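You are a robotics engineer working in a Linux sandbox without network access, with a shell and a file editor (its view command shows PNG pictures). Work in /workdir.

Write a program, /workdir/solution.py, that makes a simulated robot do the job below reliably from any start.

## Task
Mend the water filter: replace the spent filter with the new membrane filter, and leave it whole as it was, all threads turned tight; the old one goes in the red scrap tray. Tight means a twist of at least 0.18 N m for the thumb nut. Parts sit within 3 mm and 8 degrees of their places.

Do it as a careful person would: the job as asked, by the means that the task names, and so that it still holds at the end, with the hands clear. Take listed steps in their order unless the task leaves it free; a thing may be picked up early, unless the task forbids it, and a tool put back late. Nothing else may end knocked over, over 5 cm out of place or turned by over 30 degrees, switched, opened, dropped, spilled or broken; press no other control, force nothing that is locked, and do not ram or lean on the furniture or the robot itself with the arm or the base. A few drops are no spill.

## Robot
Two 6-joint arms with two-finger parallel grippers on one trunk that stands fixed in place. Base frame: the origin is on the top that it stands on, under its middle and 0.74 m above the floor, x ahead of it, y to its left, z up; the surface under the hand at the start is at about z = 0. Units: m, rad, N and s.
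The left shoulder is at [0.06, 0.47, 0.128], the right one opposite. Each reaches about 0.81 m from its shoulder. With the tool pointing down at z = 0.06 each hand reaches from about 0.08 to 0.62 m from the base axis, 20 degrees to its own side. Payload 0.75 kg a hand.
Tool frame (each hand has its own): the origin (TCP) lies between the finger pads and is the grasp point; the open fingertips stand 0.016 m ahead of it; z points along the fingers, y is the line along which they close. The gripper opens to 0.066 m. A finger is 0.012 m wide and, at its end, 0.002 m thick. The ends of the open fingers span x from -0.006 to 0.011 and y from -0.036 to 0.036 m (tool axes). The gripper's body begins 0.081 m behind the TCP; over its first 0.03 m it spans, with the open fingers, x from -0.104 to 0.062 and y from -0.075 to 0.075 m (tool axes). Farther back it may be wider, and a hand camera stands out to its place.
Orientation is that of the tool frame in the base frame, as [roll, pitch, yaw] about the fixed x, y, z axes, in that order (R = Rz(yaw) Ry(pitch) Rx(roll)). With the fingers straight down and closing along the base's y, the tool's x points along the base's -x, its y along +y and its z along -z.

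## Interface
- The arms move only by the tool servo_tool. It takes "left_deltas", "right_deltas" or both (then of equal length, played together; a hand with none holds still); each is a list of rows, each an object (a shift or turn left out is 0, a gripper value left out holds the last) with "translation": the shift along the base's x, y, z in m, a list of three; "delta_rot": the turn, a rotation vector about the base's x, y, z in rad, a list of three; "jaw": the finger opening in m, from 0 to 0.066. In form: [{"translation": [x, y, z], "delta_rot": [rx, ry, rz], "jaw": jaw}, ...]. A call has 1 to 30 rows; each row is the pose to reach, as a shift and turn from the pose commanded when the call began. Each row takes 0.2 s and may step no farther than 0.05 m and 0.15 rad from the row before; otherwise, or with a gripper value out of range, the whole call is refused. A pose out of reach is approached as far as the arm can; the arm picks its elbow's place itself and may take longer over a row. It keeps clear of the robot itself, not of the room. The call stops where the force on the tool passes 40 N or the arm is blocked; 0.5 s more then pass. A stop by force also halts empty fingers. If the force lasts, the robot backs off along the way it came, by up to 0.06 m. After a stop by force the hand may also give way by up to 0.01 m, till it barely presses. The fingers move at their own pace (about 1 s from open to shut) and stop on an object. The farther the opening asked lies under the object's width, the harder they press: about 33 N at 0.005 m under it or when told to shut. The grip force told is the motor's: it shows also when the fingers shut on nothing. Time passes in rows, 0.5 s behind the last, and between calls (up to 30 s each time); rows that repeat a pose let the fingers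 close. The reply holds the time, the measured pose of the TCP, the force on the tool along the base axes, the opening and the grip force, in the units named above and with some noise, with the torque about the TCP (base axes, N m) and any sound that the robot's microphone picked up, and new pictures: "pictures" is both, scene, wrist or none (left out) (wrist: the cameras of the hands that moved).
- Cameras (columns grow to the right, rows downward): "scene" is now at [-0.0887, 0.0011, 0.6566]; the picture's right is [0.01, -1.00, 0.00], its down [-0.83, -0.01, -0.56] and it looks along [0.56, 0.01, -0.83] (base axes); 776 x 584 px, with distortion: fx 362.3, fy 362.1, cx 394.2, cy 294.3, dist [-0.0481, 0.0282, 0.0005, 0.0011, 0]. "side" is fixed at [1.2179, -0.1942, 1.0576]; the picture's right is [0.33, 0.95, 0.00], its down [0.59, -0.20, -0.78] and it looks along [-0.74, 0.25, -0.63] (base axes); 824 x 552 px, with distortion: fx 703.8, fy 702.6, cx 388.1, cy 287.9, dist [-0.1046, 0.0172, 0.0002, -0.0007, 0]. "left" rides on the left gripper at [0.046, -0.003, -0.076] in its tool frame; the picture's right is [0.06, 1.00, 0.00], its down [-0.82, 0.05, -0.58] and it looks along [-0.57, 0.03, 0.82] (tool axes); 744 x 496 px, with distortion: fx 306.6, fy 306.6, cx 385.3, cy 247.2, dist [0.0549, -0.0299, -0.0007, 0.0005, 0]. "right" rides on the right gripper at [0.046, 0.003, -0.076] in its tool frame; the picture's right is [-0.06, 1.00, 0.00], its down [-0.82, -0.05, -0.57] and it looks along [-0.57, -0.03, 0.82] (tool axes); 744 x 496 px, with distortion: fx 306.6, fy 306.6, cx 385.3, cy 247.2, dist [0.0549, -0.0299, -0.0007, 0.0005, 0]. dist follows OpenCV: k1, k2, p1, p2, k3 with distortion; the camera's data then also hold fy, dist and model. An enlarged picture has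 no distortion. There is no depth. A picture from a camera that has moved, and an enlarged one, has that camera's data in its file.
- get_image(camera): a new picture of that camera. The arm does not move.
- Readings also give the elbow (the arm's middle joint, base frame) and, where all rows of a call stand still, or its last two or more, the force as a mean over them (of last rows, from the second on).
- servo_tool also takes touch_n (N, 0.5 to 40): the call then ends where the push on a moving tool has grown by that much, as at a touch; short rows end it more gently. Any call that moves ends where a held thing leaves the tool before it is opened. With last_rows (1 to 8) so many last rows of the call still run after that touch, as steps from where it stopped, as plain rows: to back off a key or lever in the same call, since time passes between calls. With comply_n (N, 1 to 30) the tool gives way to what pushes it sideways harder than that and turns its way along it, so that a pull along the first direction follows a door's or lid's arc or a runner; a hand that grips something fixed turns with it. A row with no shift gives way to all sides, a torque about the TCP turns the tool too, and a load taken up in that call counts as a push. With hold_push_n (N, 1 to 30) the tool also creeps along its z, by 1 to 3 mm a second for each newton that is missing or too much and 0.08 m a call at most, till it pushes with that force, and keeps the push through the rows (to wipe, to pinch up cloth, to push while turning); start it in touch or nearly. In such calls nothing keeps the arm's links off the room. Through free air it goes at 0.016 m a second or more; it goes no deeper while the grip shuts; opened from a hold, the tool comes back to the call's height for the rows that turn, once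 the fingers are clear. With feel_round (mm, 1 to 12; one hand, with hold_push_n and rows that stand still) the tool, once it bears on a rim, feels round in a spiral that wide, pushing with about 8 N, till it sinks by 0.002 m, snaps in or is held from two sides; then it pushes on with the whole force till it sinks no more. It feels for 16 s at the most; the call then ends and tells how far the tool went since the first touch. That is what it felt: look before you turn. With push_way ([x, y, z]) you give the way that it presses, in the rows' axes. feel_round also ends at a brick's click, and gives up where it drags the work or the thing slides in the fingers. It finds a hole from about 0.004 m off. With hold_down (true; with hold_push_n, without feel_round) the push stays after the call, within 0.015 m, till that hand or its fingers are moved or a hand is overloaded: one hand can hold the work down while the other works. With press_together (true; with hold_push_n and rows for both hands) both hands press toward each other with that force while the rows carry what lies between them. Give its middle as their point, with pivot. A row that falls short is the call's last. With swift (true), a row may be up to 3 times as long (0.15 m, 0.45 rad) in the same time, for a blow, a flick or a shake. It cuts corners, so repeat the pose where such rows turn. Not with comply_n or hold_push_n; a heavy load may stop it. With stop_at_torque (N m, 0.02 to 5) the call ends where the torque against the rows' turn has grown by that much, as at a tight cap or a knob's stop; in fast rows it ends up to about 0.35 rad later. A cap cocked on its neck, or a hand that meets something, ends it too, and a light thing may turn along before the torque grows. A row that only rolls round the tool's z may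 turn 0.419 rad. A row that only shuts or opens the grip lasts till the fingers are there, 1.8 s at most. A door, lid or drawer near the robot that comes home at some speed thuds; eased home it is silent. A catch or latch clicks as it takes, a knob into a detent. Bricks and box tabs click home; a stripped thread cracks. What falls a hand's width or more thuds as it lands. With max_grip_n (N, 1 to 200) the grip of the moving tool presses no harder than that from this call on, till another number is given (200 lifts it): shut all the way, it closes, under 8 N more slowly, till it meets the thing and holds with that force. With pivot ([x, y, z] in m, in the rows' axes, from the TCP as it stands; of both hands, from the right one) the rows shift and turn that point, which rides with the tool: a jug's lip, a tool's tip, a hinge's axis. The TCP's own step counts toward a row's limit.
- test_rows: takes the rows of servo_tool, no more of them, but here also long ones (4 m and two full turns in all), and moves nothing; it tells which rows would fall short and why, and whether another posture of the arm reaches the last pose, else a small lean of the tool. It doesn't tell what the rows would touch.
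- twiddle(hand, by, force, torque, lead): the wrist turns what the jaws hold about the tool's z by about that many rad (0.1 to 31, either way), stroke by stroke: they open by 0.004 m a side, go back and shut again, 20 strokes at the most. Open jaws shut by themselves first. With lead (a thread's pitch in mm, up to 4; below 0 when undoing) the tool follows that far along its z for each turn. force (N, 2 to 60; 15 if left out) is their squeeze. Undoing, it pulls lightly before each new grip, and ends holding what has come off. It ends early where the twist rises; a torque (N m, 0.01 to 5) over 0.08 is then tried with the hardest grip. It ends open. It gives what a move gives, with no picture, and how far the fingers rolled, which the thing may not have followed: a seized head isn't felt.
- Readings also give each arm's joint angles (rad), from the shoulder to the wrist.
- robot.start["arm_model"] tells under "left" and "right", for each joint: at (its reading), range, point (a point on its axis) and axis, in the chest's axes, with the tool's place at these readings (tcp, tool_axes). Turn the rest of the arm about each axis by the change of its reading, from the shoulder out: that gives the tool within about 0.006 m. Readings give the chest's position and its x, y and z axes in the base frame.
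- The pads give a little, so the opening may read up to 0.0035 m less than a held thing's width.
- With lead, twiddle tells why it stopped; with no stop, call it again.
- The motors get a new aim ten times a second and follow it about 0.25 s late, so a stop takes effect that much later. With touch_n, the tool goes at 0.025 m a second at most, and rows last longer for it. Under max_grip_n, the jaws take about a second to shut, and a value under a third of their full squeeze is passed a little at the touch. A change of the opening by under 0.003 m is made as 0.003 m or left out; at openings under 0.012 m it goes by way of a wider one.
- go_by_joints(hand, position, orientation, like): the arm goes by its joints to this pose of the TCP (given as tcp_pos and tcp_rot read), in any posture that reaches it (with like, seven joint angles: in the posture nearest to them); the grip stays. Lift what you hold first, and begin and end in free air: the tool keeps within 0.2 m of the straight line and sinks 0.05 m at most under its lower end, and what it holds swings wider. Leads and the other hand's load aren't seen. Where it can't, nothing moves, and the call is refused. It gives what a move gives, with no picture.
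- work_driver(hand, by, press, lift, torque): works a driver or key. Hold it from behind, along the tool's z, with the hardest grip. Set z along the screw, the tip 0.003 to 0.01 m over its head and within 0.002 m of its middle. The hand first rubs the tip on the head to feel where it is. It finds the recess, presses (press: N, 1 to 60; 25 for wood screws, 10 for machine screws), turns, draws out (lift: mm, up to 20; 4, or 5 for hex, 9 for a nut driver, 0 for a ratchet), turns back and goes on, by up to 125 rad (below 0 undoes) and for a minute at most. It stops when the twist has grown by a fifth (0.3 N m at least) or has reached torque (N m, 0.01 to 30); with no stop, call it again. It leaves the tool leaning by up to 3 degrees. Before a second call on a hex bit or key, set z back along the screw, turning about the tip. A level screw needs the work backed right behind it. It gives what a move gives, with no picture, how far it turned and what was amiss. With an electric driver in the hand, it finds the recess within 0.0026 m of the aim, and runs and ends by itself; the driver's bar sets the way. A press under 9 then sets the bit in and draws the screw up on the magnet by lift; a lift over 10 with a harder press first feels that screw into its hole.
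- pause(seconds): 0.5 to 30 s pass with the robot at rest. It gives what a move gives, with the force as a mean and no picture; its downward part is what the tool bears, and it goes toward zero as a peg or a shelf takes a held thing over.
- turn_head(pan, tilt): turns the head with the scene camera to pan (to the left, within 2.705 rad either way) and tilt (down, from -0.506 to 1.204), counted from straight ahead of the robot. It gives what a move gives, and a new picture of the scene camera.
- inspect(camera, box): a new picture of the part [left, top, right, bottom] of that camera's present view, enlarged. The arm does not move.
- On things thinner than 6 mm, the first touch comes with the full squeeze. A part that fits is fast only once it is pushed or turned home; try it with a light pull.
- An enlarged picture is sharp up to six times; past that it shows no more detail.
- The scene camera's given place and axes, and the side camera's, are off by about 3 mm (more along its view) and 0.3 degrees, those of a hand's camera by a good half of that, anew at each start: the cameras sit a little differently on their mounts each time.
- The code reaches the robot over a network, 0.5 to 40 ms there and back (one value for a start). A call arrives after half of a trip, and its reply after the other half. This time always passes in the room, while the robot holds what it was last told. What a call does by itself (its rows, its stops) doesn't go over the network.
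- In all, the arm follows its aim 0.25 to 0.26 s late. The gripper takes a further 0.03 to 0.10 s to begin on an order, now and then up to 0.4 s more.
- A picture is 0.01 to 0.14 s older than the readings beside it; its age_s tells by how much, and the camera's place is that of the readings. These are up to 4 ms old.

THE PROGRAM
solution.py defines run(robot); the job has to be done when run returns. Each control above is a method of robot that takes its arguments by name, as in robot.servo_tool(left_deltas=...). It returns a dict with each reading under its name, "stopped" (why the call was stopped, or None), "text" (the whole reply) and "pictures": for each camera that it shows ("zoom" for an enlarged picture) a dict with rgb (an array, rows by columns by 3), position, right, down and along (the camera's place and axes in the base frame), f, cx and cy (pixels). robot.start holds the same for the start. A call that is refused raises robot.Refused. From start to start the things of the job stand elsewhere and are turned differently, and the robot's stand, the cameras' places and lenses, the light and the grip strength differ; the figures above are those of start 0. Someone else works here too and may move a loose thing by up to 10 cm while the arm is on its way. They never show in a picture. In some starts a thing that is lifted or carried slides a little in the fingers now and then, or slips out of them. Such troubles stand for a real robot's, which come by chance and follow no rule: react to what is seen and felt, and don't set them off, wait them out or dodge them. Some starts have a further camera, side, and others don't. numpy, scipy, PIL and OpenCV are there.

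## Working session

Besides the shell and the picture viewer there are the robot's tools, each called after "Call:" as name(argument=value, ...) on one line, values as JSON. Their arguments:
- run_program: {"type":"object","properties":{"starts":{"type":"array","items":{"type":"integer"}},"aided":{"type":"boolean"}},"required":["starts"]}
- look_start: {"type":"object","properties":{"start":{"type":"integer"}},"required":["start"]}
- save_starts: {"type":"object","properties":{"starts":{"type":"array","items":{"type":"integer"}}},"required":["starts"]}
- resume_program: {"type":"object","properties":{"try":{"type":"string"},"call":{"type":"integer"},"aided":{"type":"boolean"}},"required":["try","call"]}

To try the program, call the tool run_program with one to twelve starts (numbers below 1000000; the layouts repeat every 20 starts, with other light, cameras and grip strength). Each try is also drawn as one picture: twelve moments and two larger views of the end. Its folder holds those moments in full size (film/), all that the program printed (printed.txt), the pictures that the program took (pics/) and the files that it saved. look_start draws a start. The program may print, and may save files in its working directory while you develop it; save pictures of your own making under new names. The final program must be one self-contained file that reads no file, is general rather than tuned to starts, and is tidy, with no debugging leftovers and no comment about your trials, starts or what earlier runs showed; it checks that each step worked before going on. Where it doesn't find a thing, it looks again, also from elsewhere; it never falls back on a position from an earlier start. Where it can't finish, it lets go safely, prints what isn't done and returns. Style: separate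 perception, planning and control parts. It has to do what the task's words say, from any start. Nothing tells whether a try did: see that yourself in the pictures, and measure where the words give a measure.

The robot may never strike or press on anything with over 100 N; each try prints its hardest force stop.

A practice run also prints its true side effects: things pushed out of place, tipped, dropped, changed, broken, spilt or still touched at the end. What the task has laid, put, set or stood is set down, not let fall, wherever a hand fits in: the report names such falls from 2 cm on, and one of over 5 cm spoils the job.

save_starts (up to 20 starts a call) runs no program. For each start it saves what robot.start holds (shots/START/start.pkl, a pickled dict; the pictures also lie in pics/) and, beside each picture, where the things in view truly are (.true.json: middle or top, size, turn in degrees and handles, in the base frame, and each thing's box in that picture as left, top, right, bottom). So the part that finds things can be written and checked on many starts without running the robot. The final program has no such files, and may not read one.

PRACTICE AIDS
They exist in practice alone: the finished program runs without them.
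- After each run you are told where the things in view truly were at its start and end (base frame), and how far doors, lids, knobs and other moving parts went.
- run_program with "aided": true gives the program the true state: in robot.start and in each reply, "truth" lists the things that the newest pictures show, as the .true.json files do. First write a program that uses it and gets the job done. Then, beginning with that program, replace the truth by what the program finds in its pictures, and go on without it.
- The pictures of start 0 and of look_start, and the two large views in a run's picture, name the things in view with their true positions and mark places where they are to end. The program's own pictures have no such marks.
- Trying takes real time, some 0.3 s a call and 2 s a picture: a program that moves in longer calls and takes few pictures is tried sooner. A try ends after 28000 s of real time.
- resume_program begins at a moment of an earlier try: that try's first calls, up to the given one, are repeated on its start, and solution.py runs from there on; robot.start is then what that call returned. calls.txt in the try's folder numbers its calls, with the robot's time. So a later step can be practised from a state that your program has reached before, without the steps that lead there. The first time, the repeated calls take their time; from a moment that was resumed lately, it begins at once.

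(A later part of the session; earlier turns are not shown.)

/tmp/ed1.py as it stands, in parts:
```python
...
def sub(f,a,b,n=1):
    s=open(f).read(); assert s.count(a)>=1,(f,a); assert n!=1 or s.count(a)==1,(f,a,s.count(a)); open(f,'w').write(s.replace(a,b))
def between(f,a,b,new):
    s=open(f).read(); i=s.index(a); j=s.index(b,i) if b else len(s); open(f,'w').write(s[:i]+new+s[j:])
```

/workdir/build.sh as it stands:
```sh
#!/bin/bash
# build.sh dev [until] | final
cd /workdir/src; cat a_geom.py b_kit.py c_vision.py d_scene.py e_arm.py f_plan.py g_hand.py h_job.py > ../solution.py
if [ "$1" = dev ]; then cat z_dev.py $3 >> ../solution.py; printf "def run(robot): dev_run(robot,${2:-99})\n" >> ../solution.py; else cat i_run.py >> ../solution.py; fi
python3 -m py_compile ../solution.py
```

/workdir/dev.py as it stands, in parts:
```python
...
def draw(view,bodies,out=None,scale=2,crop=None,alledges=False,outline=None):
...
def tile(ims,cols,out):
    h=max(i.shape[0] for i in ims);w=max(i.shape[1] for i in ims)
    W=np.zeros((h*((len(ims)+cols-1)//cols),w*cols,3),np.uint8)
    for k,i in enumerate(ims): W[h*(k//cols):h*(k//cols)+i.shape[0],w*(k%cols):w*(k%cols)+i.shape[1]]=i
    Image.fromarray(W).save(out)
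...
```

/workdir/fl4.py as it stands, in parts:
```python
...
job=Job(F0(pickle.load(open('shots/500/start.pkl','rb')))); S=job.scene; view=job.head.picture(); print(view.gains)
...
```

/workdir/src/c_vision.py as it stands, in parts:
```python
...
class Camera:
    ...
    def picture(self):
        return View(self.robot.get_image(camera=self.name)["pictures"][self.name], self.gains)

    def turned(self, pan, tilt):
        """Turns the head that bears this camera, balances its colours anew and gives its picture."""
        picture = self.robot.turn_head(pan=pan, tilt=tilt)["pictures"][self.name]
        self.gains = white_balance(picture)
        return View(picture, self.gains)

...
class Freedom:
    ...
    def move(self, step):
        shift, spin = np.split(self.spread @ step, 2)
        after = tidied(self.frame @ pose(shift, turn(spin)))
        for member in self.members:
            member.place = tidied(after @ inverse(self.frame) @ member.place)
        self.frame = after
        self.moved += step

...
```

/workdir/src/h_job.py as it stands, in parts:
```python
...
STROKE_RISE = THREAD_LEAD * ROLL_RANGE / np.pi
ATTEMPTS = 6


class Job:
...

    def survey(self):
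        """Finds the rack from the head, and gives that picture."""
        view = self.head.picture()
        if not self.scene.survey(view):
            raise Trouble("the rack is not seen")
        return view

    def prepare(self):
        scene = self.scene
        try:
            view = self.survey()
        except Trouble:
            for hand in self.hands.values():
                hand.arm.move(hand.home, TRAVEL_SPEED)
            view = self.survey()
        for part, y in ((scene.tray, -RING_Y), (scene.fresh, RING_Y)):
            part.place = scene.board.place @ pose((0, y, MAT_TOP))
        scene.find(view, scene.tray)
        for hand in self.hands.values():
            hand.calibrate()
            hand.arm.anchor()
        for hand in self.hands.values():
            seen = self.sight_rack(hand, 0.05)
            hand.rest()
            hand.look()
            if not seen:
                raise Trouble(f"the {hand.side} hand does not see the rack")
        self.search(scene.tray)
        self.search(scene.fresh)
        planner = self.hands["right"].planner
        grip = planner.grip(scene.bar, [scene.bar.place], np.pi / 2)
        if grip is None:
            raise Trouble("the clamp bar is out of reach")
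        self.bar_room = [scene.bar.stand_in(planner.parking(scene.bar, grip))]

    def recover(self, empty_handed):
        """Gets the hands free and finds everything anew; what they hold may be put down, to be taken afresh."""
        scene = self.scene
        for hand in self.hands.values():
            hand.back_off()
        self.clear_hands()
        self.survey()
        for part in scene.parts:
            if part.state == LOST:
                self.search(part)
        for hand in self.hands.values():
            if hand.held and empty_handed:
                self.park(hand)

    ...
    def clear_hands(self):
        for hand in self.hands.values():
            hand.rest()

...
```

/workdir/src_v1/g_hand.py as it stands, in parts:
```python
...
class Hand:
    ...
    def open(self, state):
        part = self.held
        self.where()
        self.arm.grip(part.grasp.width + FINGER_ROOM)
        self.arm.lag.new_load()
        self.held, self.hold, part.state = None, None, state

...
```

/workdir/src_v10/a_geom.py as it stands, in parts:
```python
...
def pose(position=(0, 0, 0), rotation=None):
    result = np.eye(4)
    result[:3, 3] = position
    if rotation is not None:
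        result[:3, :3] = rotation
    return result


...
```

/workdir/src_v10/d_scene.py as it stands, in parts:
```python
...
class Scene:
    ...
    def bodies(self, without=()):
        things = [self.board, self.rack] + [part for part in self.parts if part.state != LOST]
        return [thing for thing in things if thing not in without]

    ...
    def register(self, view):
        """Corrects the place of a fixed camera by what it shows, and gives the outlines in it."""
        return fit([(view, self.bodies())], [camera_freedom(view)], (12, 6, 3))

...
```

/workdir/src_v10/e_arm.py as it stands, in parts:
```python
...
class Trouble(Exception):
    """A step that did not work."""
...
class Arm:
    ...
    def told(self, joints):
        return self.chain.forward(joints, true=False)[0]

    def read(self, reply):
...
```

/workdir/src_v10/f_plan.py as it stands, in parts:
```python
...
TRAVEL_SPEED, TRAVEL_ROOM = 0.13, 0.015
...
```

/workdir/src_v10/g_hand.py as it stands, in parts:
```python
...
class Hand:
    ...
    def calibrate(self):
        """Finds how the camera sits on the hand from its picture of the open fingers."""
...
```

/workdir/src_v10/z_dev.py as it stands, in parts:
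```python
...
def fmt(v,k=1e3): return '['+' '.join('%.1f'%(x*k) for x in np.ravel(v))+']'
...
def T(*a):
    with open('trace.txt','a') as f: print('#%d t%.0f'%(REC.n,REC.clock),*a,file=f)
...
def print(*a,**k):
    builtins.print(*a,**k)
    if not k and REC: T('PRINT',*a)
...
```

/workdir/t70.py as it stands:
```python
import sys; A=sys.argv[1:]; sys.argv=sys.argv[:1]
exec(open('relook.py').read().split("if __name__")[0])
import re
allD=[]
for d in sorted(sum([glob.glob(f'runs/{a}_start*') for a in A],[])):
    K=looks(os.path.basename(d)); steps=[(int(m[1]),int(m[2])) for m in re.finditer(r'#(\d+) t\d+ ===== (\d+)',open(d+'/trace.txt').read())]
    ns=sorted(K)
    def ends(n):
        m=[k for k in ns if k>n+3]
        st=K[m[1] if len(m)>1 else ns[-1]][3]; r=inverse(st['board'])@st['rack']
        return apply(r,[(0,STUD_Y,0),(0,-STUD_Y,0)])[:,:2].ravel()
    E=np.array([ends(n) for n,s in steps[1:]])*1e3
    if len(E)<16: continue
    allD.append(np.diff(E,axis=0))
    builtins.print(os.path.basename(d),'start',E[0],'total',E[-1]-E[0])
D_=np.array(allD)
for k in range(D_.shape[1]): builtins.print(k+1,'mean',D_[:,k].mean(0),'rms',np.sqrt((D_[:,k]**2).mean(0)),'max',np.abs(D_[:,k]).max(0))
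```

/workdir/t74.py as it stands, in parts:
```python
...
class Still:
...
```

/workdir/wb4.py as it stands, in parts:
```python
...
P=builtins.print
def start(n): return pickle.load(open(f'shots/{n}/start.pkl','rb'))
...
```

View /workdir/runs/023_start132/film.png

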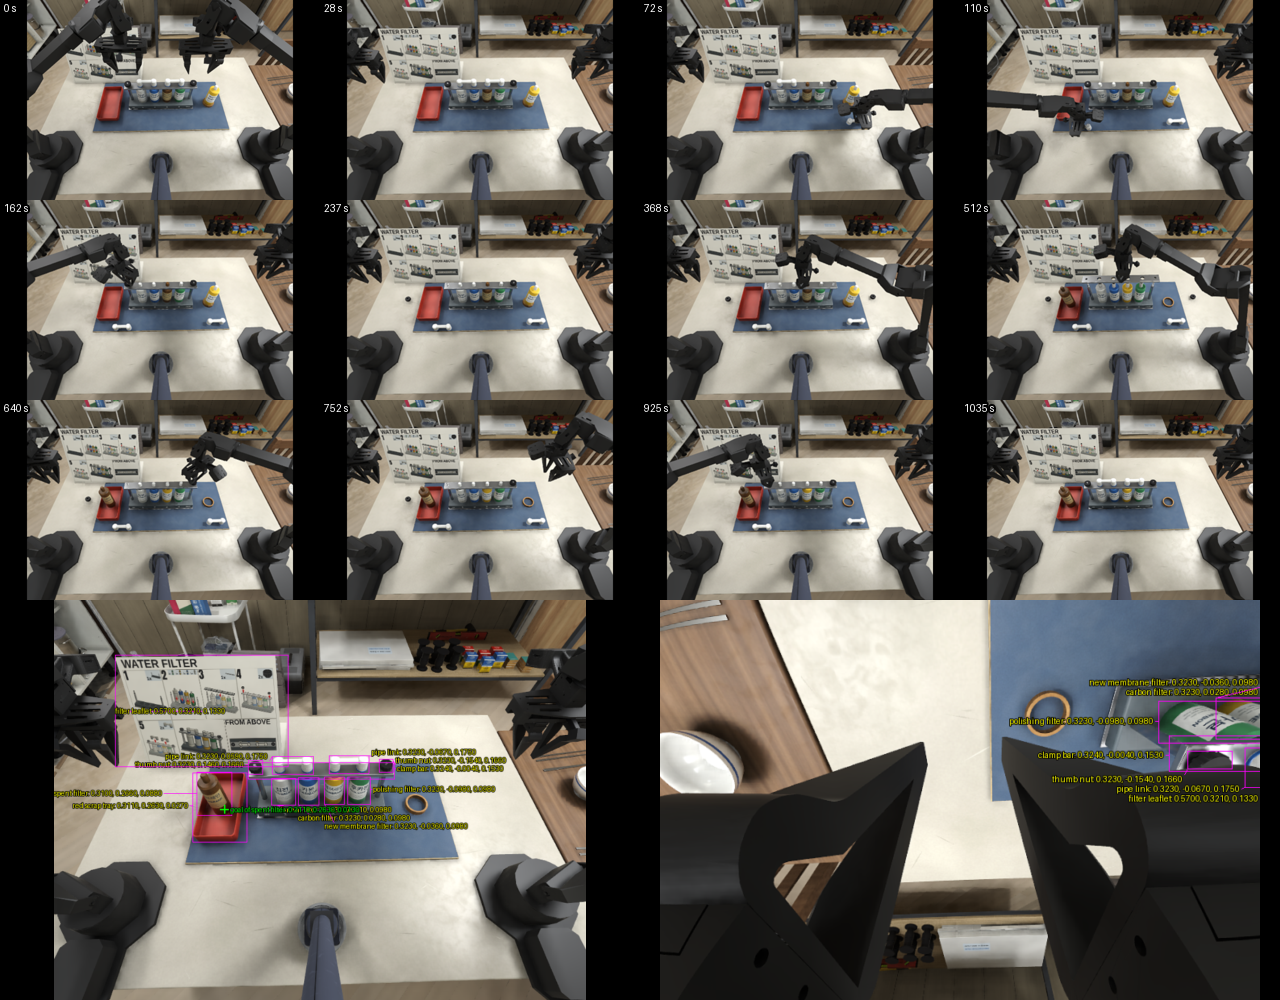

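```bash
cd /workdir; export OMP_NUM_THREADS=1; python3 - <<'EOF'
import re
for l in open('v/s0.txt').readlines()+open('v/s1.txt').readlines():
    m=re.findall(r'\| (\w) (\d) mount (\S+) (\S+)/(\d+)',l)
    if any(x[1]=='0' or float(x[3])<0.72 or int(x[4])<520 for x in m): print(l.strip())
EOF
python3 t70.py 018 020 | tail -16; cat src/f_plan.py
```

```text
2 True board 0.83 rack 0.92 [5.5 -0.3] hlrr tray True [4.8 -0.8]  | l 1 mount 4.3 0.73/607 | r 1 mount 3.1 0.70/514 t7
502 True board 0.82 rack 0.93 [1.9 4.4] hlrr tray True [2.8 3.2]  | l 1 mount 2.8 0.94/685 | r 1 mount 1.7 0.80/504 t5
532 True board 0.83 rack 0.93 [-5.1 -2.4] hlrr tray True [-4.9 -4.2]  | l 1 mount 3.0 0.70/663 | r 1 mount 2.0 0.78/646 t4
544 True board 0.83 rack 0.94 [1.3 -6.9] hlrr tray True [1.5 -6.3]  | l 1 mount 1.8 0.95/232 | r 1 mount 2.2 0.81/690 t4
604 True board 0.82 rack 0.89 [3.5 -0.8] hlrr tray True [1.6 -0.5]  | l 1 mount 4.3 0.85/237 | r 1 mount 1.6 0.77/629 t4
020_start94 start [  10.17  150.18   10.37 -149.82] total [ 0.64 -0.07  0.56 -0.07]
1 mean [-0.06  0.18 -0.16  0.18] rms [0.14 0.22 0.2  0.22] max [0.25 0.49 0.41 0.49]
2 mean [-0.13 -0.24  0.24 -0.24] rms [0.27 0.3  0.27 0.3 ] max [0.62 0.63 0.42 0.63]
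3 mean [-0.84 -0.1  -0.65 -0.09] rms [1.25 0.49 0.69 0.49] max [2.66 1.55 1.35 1.56]
4 mean [-0.42  0.12 -0.52  0.13] rms [0.46 0.27 1.61 0.27] max [0.74 0.51 3.15 0.5 ]
5 mean [ 0.4  -0.22  0.31 -0.22] rms [0.43 0.28 0.35 0.28] max [0.76 0.7  0.52 0.7 ]
6 mean [-0.44  0.33 -0.19  0.33] rms [0.5  0.38 0.25 0.38] max [0.75 0.63 0.43 0.63]
7 mean [ 0.1  -0.1  -0.15 -0.1 ] rms [0.28 0.28 0.34 0.28] max [0.54 0.91 0.69 0.91]
8 mean [ 0.04 -0.01 -0.02 -0.01] rms [0.08 0.03 0.08 0.03] max [0.25 0.11 0.32 0.11]
9 mean [ 0.04 -0.1   0.1  -0.1 ] rms [0.29 0.3  0.36 0.3 ] max [0.65 0.65 0.87 0.65]
10 mean [ 0.09 -0.26  0.09 -0.26] rms [0.3  0.36 0.43 0.36] max [0.77 0.83 1.14 0.84]
11 mean [0.68 0.65 0.32 0.65] rms [0.79 0.69 0.48 0.69] max [1.38 1.03 0.84 1.03]
12 mean [-0.72  0.24  0.36  0.24] rms [0.84 0.31 0.48 0.31] max [1.63 0.7  1.08 0.69]
13 mean [ 1.04 -0.28 -0.37 -0.28] rms [1.12 0.35 0.52 0.36] max [1.61 0.62 1.1  0.64]
14 mean [ 0.04 -0.13 -0.   -0.13] rms [0.19 0.23 0.27 0.23] max [0.58 0.55 0.58 0.55]
15 mean [-0.25  0.08  0.05  0.08] rms [0.27 0.22 0.19 0.22] max [0.4  0.44 0.38 0.44]

# ======================================================================================
# Planning: grips, free ways, and places to put parts down
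# ======================================================================================

PAD, FINGERTIPS = np.array([0.0025, 0.0, 0.009]), np.array([0.0037, 0.0, 0.0163])
FINGER_ROOM = 0.016
HOVER = 0.045
TRAVEL_SPEED, TRAVEL_ROOM = 0.13, 0.015


def keep_outs(scene):
    """The robot's own mast and shoulders, and the leaflet that leans back beyond the board."""
    robot = mast_foot_solids() + [Round([(0.04, 0), (0.04, 0.8)], "hidden", pose((0.015, 0, 0)), False)]
    robot += [Round([(0.10, 0), (0.10, 0.2)], "hidden", pose((0.06, 0.47 * sign, 0)), False) for sign in (-1, 1)]
    beyond = Hull([(MAT_SIZE[0] / 2 + x, y, z) for x, z in ((0.005, 0), (0.165, 0.28), (0.6, 0.28), (0.6, 0))
                   for y in (-0.8, 0.8)], "hidden", False)
    return [Body("robot", robot), Body("beyond the board", [beyond], scene.board.place)]


def ground_of(scene):
    """The table, with the board on it."""
    return Body("ground", [block(3, 3, -0.1, 0, "hidden", traced=False), *scene.board.solids], scene.board.place)


def across(first, second, height):
    """The upright frame midway between two points, with its y along the line to the first."""
    middle, line = (first + second) / 2, first - second
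    return upright((*middle[:2], height), np.arctan2(-line[0], line[1]))


def lift_of(part):
    """How far a part is lifted to be clear of its seat."""
    return max(HOVER, part.entry.height - part.seat[2, 3] + 0.025)


def drawn_back(tool, distance):
    """The tool, shifted upwards in the plane of its fingers."""
    closing = tool[:3, 1]
    return shifted(tool, distance * unit(EZ - closing * closing[2]))


class Groping:
    """Where to feel next for a seat that is not quite where it is seen; each miss rules some places out.
    A place is a shift along x and y, and the shift that a turn gives to the part's openings."""

    def __init__(self, entry):
        self.entry = entry
        spread = np.outer(np.linspace(0.3, 1.5, 400), [1, 1, 0.6 * (entry.span > 0)]) * MM
        self.places = np.random.default_rng(0).normal(size=spread.shape) * spread
        self.odds = np.ones(len(spread))
        self.scale = np.array([1, 1, entry.span])

    def enters(self, tried):
        x, y, spin = np.moveaxis(np.abs(tried[..., None, :] - self.places), -1, 0)
        return 1 / (1 + (np.hypot(x + spin, y) / self.entry.play) ** 4)

    def next_step(self):
        x, y, spin = self.places[np.argmax(self.enters(self.places) @ self.odds)]
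        return np.array([x, y, 0, 0, 0, spin / (self.entry.span or 1)])

    def missed(self, step):
        self.odds *= 1 - 0.8 * self.enters(step[[0, 1, 5]] * self.scale)


class Planner:
    def __init__(self, scene, arm):
        self.scene, self.arm = scene, arm
        self.rack_points = scene.rack.skin()
        self.gripper = Body("gripper", gripper_solids())
        self.gripper_points = self.gripper.skin(0.02)

    def load(self, opening, part=None, hold=None):
        """What moves with the tool, as bodies in the tool's frame."""
        bodies = [Body("hand", gripper_solids() + finger_bulk(opening))]
        return bodies + ([Body(part.name, part.solids, hold)] if part else [])

    def clearance(self, tools, load, without=(), ground=True, also=()):
        """The least distance from the load to anything else, for each pose of the tool."""
        things = [part for part in self.scene.parts if part.state in (FITTED, LOOSE) and part not in without]
        things += also
        points = np.vstack([apply(self.scene.rack.place, self.rack_points)]
                           + [apply(part.place, part.points) for part in things]
                           + [apply(arm.pose, self.gripper_points) for arm in self.scene.arms if arm is not self.arm])
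        corners = np.vstack([apply(body.place, body.skin(0.04)) for body in load])
        walls = keep_outs(self.scene) + [ground_of(self.scene)] * ground
        least = []
        for tool in tools:
            near = apply(inverse(tool), points[norm(points - tool[:3, 3]) < 0.25])
            least.append(min([body.distance(near).min(initial=1.0) for body in load]
                             + [wall.distance(apply(tool, corners)).min() for wall in walls]))
        return np.array(least)

    def reaches(self, tool, lift=0.0, bend=FAIR_BEND):
        return all(self.arm.chain.posture(raised(tool, height), bend=bend) is not None for height in {lift, 0.0})

    def inwards(self, tool):
        return unit((self.arm.chain.points[BASE] - tool[:3, 3]) * (1, 1, 0))

    def outward_heading(self, point):
        """The heading at which the wrist need not roll."""
        return float(np.arctan2(*(point - self.arm.chain.points[BASE])[1::-1]))

    def within_reach(self, tool):
        """The pose, drawn towards the shoulder as far as is needed to reach it."""
        nearer = (shifted(tool, self.inwards(tool) * distance) for distance in np.arange(0, 0.12, 0.015))
        return next(filter(self.reaches, nearer), tool)

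    def way_out(self, loaded):
        """A pose above the present one, or None. Where the reach ends the hand leans; a loaded one only a little."""
        tool = self.arm.pose
        axis = np.cross(EZ, self.inwards(tool))
        if loaded:
            options = [(raised(tool, HOVER * share), lean)
                       for share, lean in ((1, 0), (1, 4), (0.6, 0), (1, 8), (0.3, 0))]
        else:
            options = [(drawn_back(tool, HOVER), lean) for lean in range(0, 30, 4)]
        goals = (nudged(goal, np.r_[0, 0, 0, axis * lean * DEG]) for goal, lean in options)
        return next(filter(self.reaches, goals), None)

    def grip(self, part, places, heading, awkward=False):
        """The tool's pose in the part's frame that serves at all these places, or None. It leans as little
        as it can, and at the last place its camera looks as nearly along the heading as it can."""
        ways = np.arange(0, 360, 15) if part.round else (90, 270)
        leans = np.arange(-60, 65, 5) if awkward else np.arange(-35, 40, 5)
        sways = np.arange(-60, 70, 10) if awkward and part.grasp.pipe else [0]
        options = []
        for way, lean, sway in grid(ways, leans, sways) * DEG:
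            rotation = turn(EY * sway) @ pointing_down(way) @ turn(-EY * lean)
            grip = pose(EZ * part.grasp.height, rotation) @ pose(EZ * (-2 * MM if sway else part.grasp.depth) - PAD)
            askew = abs(np.arcsin((places[0] @ grip)[2, 1]))
            astray = abs(wrapped(heading_of(places[-1] @ grip) - heading))
            cost = abs(lean) + 0.05 * (lean < 0) + 2 * askew + 0.2 * astray
            options += [(cost, EASY_BEND, grip), (cost + 0.2, FAIR_BEND, grip)]
        load = self.load(part.grasp.width + FINGER_ROOM)
        for _, bend, grip in sorted(options, key=lambda option: option[0]):
            tools = [place @ grip for place in places]
            if all(self.reaches(tool, lift_of(part), bend) for tool in tools) and self.roomy(tools, load, part):
                return grip
        return None

    def roomy(self, tools, load, part):
        """Whether the gripper's body has room at these poses and above them, and the fingers just above them."""
        corners = np.vstack([apply(tool, solid.corners) for solid in load[0].solids for tool in tools])
        return (ground_of(self.scene).distance(corners).min() > -3 * MM
                and self.scene.ring().distance(corners).min() > 2 * MM
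                and self.clearance(tools + [drawn_back(tool, HOVER) for tool in tools], [self.gripper]).min() > 0.008
                and self.clearance([drawn_back(tool, 0.008) for tool in tools], load, [part], False).min() > 0.002)

    def slides(self, bar):
        """The shifts, shortest first, that take the bar over the top it lies on to where it can be gripped."""
        scene = self.scene
        things = scene.bodies([bar]) + keep_outs(scene)
        outline = apply(raised(bar.place, MM), bar.points[::8])
        gaps = lambda shift: np.array([thing.distance(outline + shift).min() for thing in things])
        least = np.minimum(gaps(0) - 0.5 * MM, 8 * MM)
        tool = bar.place @ pose(EZ * bar.grasp.height, pointing_down(np.pi / 2)) @ pose(-PAD)
        shifts = grid(np.arange(-14, 15) * 0.005, np.arange(-6, 7) * 0.03, [0])
        for shift in sorted(shifts, key=lambda shift: norm(shift * (1, 0.5, 0))):
            if ((scene.mat_margin(bar.centre + shift) > 0.015) == (bar.place[2, 3] > MAT_TOP / 2)
                    and self.clearance([shifted(tool, shift)], [self.gripper], [bar])[0] > 0.016
                    and all(np.all(gaps(shift * share) > least) for share in (0.25, 0.5, 0.75, 1))):
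                yield shift

    def hook(self, bar, shift):
        """The tool's pose in the bar's frame, with the shut fingertips at a hole, that serves for this shift."""
        around = np.arange(0, 360, 45) * DEG
        options = grid(SLOT_YS, around, around, np.arange(0, 40, 5) * DEG)
        for y, heading, way, lean in sorted(options, key=lambda option: option[3] + 3 * abs(option[0])):
            rotation = turn(lean * turn(EZ * way)[:, 0]) @ pointing_down(heading)
            hook = pose((0, y, BAR_SIZE[2]), rotation) @ pose(-FINGERTIPS)
            tools = [bar.place @ hook, shifted(bar.place @ hook, shift)]
            if all(self.reaches(tool, HOVER) for tool in tools) and self.roomy(tools, self.load(0), bar):
                return hook
        return None

    def route(self, goal, load):
        """Joint angles that take the load to the goal: straight, over the top, or in front of the rack."""
        start = self.arm.pose
        room = min(TRAVEL_ROOM, 0.75 * self.clearance([start, goal], load).min())
        if room < -1 * MM:
            raise Trouble(f"the {self.arm.side} hand is not free to travel")
        options = [[goal]]
        for rise in (-1.0, 0.0, 0.03, 0.06, 0.10, 0.15, 0.20):
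            height = max(start[2, 3], goal[2, 3]) + rise
            high = [self.within_reach(raised(tool, max(height - tool[2, 3], 0))) for tool in (start, goal)]
            options += [[high[0], goal], [high[1], goal], high + [goal]]
            options += [[high[0], pose(at[:3, 3], like[:3, :3]), high[1], goal] for at, like in (high, high[::-1])]
            for lane in self.scene.rack.place[0, 3] - np.array([0.072, 0.10, 0.13]):
                ahead = [shifted(tool, EX * min(lane - tool[0, 3], 0)) for tool in high]
                options += [[high[0], *ahead, high[1], goal], [high[0], ahead[0], high[1], goal],
                            [high[0], ahead[1], high[1], goal]]
        known = {}
        length = lambda stops: sum(0.03 * (step > MM) + step for step in
                                   norm(np.diff([tool[:3, 3] for tool in [start] + stops], axis=0)))
        for stops in sorted(options, key=length):
            path = [(start, self.arm.joints)]
            for stop in stops:
                if stop is not goal and norm(difference(stop, path[-1][0])) < MM:
                    continue
                key = (path[-1][0].round(5).tobytes(), stop.round(5).tobytes())
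                if key not in known:
                    line = self.arm.path_to(stop, TRAVEL_SPEED, path[-1])
                    clear = line and self.clearance([tool for tool, _ in line], load).min() >= room
                    known[key] = line if clear else None
                if known[key] is None:
                    break
                path += known[key] + known[key][-1:] * (stop is not goal)
            else:
                return [joints for _, joints in path[1:]]
        raise Trouble(f"the {self.arm.side} hand has no free way to {goal[:3, 3].round(3)}")

    def viewpoint(self, point, headings, load):
        """A free pose of the tool from which its camera looks down at a point, along one of these headings."""
        for height, back in ((0.06, 0.04), (0.06, 0.01), (0.12, 0.04), (0.20, 0.06)):
            for heading in headings:
                tool = pose(point + EZ * height, pointing_down(heading)) @ pose(EX * back)
                if self.reaches(tool) and self.clearance([tool], load)[0] > TRAVEL_ROOM:
                    return tool
        raise Trouble(f"the {self.arm.side} hand has no view of {point.round(3)}")

    def parking(self, part, grip, taken=()):
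        """A free place for a part where this grip can set it down; 'taken' are things yet to be put down."""
        scene = self.scene
        liked = apply(scene.rack.place, part.lay_by)
        others = [scene.rack, scene.ring(), *taken, *scene.loose(), *keep_outs(scene)]
        outline = part.points[::max(len(part.points) // 60, 1)]
        options = []
        for x, y, spin in grid(np.arange(-0.24, 0.06, 0.01), np.arange(-0.45, 0.46, 0.01),
                               [0] if part is scene.bar else [0, -np.pi / 2, np.pi / 2, np.pi]):
            place = scene.board.place @ upright((x, y, 0), spin - heading_of(grip) * part.round)
            margins = scene.mat_margin(apply(place, outline))
            if margins.min() > 0.006 or margins.max() < -0.025:
                place[2, 3] = MAT_TOP * (margins.min() > 0)
                hard_to_see = margins.min() < 0 and part.material != "black"
                options.append((norm(place[:2, 3] - liked[:2]) + 0.01 * abs(spin) + 0.12 * hard_to_see, place))
        load = self.load(part.grasp.width + FINGER_ROOM)
        for _, place in sorted(options, key=lambda option: option[0]):
            points, tool = apply(place, outline), place @ grip
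            if (all(thing.distance(points).min() > 0.018 for thing in others)
                    and self.reaches(tool, 2 * HOVER, EASY_BEND)
                    and self.clearance([tool, drawn_back(tool, HOVER)], load, ground=False, also=taken).min() > 0.014):
                return place
        raise Trouble(f"there is no room to put the {part.name} down")
```

```bash
cd /workdir; ls runs/023_start132/film; python3 - <<'EOF'
from PIL import Image
import numpy as np
im=Image.open('runs/023_start132/film.png').convert('RGB'); print(im.size)
c=im.crop((200,740,480,840)).resize((1400,500),Image.LANCZOS); c.save('v/a.png')
EOF
```

```text
00_0s.png
01_28s.png
02_72s.png
03_110s.png
04_162s.png
05_237s.png
06_368s.png
07_512s.png
08_640s.png
09_752s.png
10_925s.png
11_1035s.png
(1280, 1000)
```

View /workdir/v/a.png

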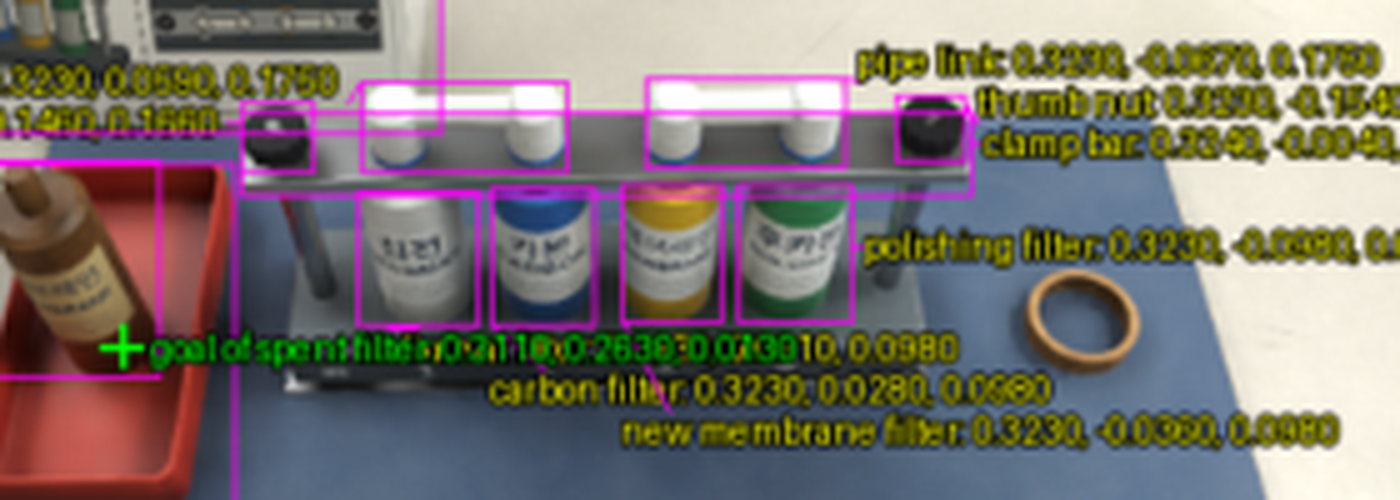

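View /workdir/runs/023_start141/film.png

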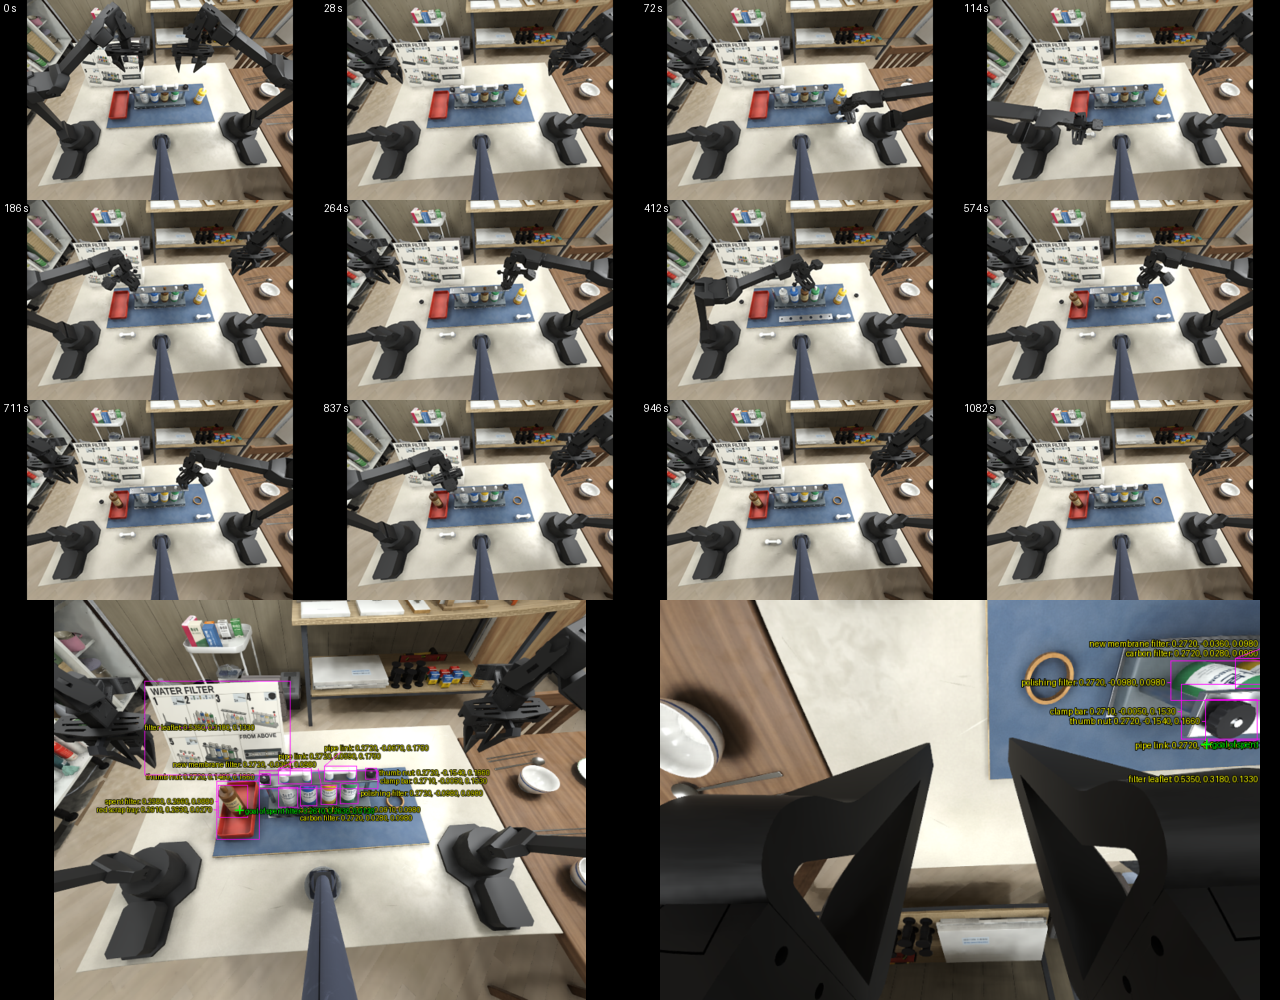

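```bash
cd /workdir; ls runs/023_start141/pics | grep -E "zoom|scene" | grep png; ls runs/023_start141/pics | wc -l; grep -nE "inspect|go_by" runs/023_start141/calls.txt; ls runs/023_start136/pics | grep -E "zoom|scene" | grep png;  ls runs/023_start140/pics | grep -E "zoom|scene" | grep png
```

```text
000_scene.png
001_scene.png
019_scene.png
020_zoom.png
021_scene.png
022_zoom.png
704_scene.png
705_scene.png
706_zoom.png
720_scene.png
302
3:3 5.0 s go_by_joints
5:5 6.3 s go_by_joints
15:15 28.6 s inspect
17:17 31.6 s inspect
652:652 946.2 s inspect
000_scene.png
001_scene.png
019_scene.png
020_zoom.png
021_scene.png
022_zoom.png
706_scene.png
707_scene.png
708_zoom.png
000_scene.png
001_scene.png
019_scene.png
020_zoom.png
021_scene.png
022_zoom.png
549_scene.png
550_scene.png
551_zoom.png
```

```bash
cd /workdir/src; python3 - <<'EOF'
exec(open('/tmp/ed1.py').read())
between('h_job.py','    def survey(self):','        for part, y in ((scene.tray','''    def overviews(self):
        """Pictures of the whole table from the head: as it stands, and then turned to other angles."""
        yield self.head.picture()
        for pan, tilt in HEAD_TURNS:
            yield self.head.turned(pan, tilt)

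    def survey(self):
        """Finds the rack from the head, and gives that picture."""
        for view in self.overviews():
            if self.scene.survey(view):
                return view
        raise Trouble("the rack is not seen")

    def prepare(self):
        scene, view = self.scene, self.head.picture()
        if not scene.survey(view):
            for hand in self.hands.values():
                hand.arm.move(hand.home, TRAVEL_SPEED)
            view = self.survey()
''')
sub('h_job.py','''        self.clear_hands()
        view = self.head.picture()
        self.scene.register(view)
        yield view
''','''        self.clear_hands()
        for view in self.overviews():
            self.scene.register(view)
            yield view
''')
sub('h_job.py','ATTEMPTS = 6\n','''# Pans and tilts from which the head looks again
HEAD_TURNS = ((0.2, 0.9), (-0.2, 1.1), (0.0, 1.0))
ATTEMPTS = 6
''')
EOF
cd ..; export OMP_NUM_THREADS=1; cat > t75.py <<'EOF'
exec(open('t74.py').read().split("ns=[n")[0])
ims=[]
for n in (544,604,2):
    st=start(n); job=Job(Still(st)); S=job.scene; view=job.head.picture(); S.survey(view)
    for h in job.hands.values():
        h.calibrate(); P(n,h.side,h.arm.pose[:3,3],st[h.side+'_tcp_pos'],st[h.side+'_tcp_rot']); ims.append(draw(h.view,S.bodies()+[h.fingers],scale=1))
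tile(ims,2,'v/a.png')
EOF
python3 t75.py; cat src/x_exp.py | head -5
cat > src/y_turn.py <<'EOF'
_survey=Scene.survey; _n=[0]
def _flaky(s,view):
    _n[0]+=1; r=_survey(s,view); T('survey',_n[0],r,fmt(s.rack.place[:3,3]),view.gains,view.told[:3,2].round(2)); return r and _n[0]>FAIL_FIRST
Scene.survey=_flaky
FAIL_FIRST={134:2,617:3,500:4}.get(int(os.getcwd().split('start')[-1].split('_')[0]),0)
EOF
./build.sh dev 2 y_turn.py
```

```text
544 left [0.31 0.47 0.33] [0.3006, 0.4703, 0.3259] [3.14, -0.009, 3.14]
544 right [ 0.3  -0.2   0.32] [0.3009, -0.1874, 0.3164] [-3.133, -0.007, 3.141]
604 left [0.3  0.47 0.34] [0.3006, 0.4703, 0.3374] [3.139, -0.009, 3.138]
604 right [ 0.29 -0.2   0.34] [0.2924, -0.2004, 0.3401] [-3.133, -0.005, -3.14]
2 left [0.27 0.12 0.32] [0.2668, 0.1142, 0.3167] [3.133, -0.005, -3.141]
2 right [ 0.28 -0.09  0.32] [0.2771, -0.0878, 0.3156] [-3.131, -0.005, 3.138]
DROPS={0:[('new filter',7,9),('clamp bar',5,5)],1:[('spent filter',6,7),('clamp bar',9,6)],2:[('right pipe link',1,6),('new filter',7,11)],3:[('left pipe link',2,6),('spent filter',6,10),('clamp bar',5,6)],
       4:[('new filter',7,7),('right pipe link',15,6)],5:[('spent filter',6,5),('left pipe link',14,6),('left thumb nut',3,6)]}
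PLAN=[]; STEP=[0]
_ga=Rec.__getattr__
def _servo(s,**kw):
```

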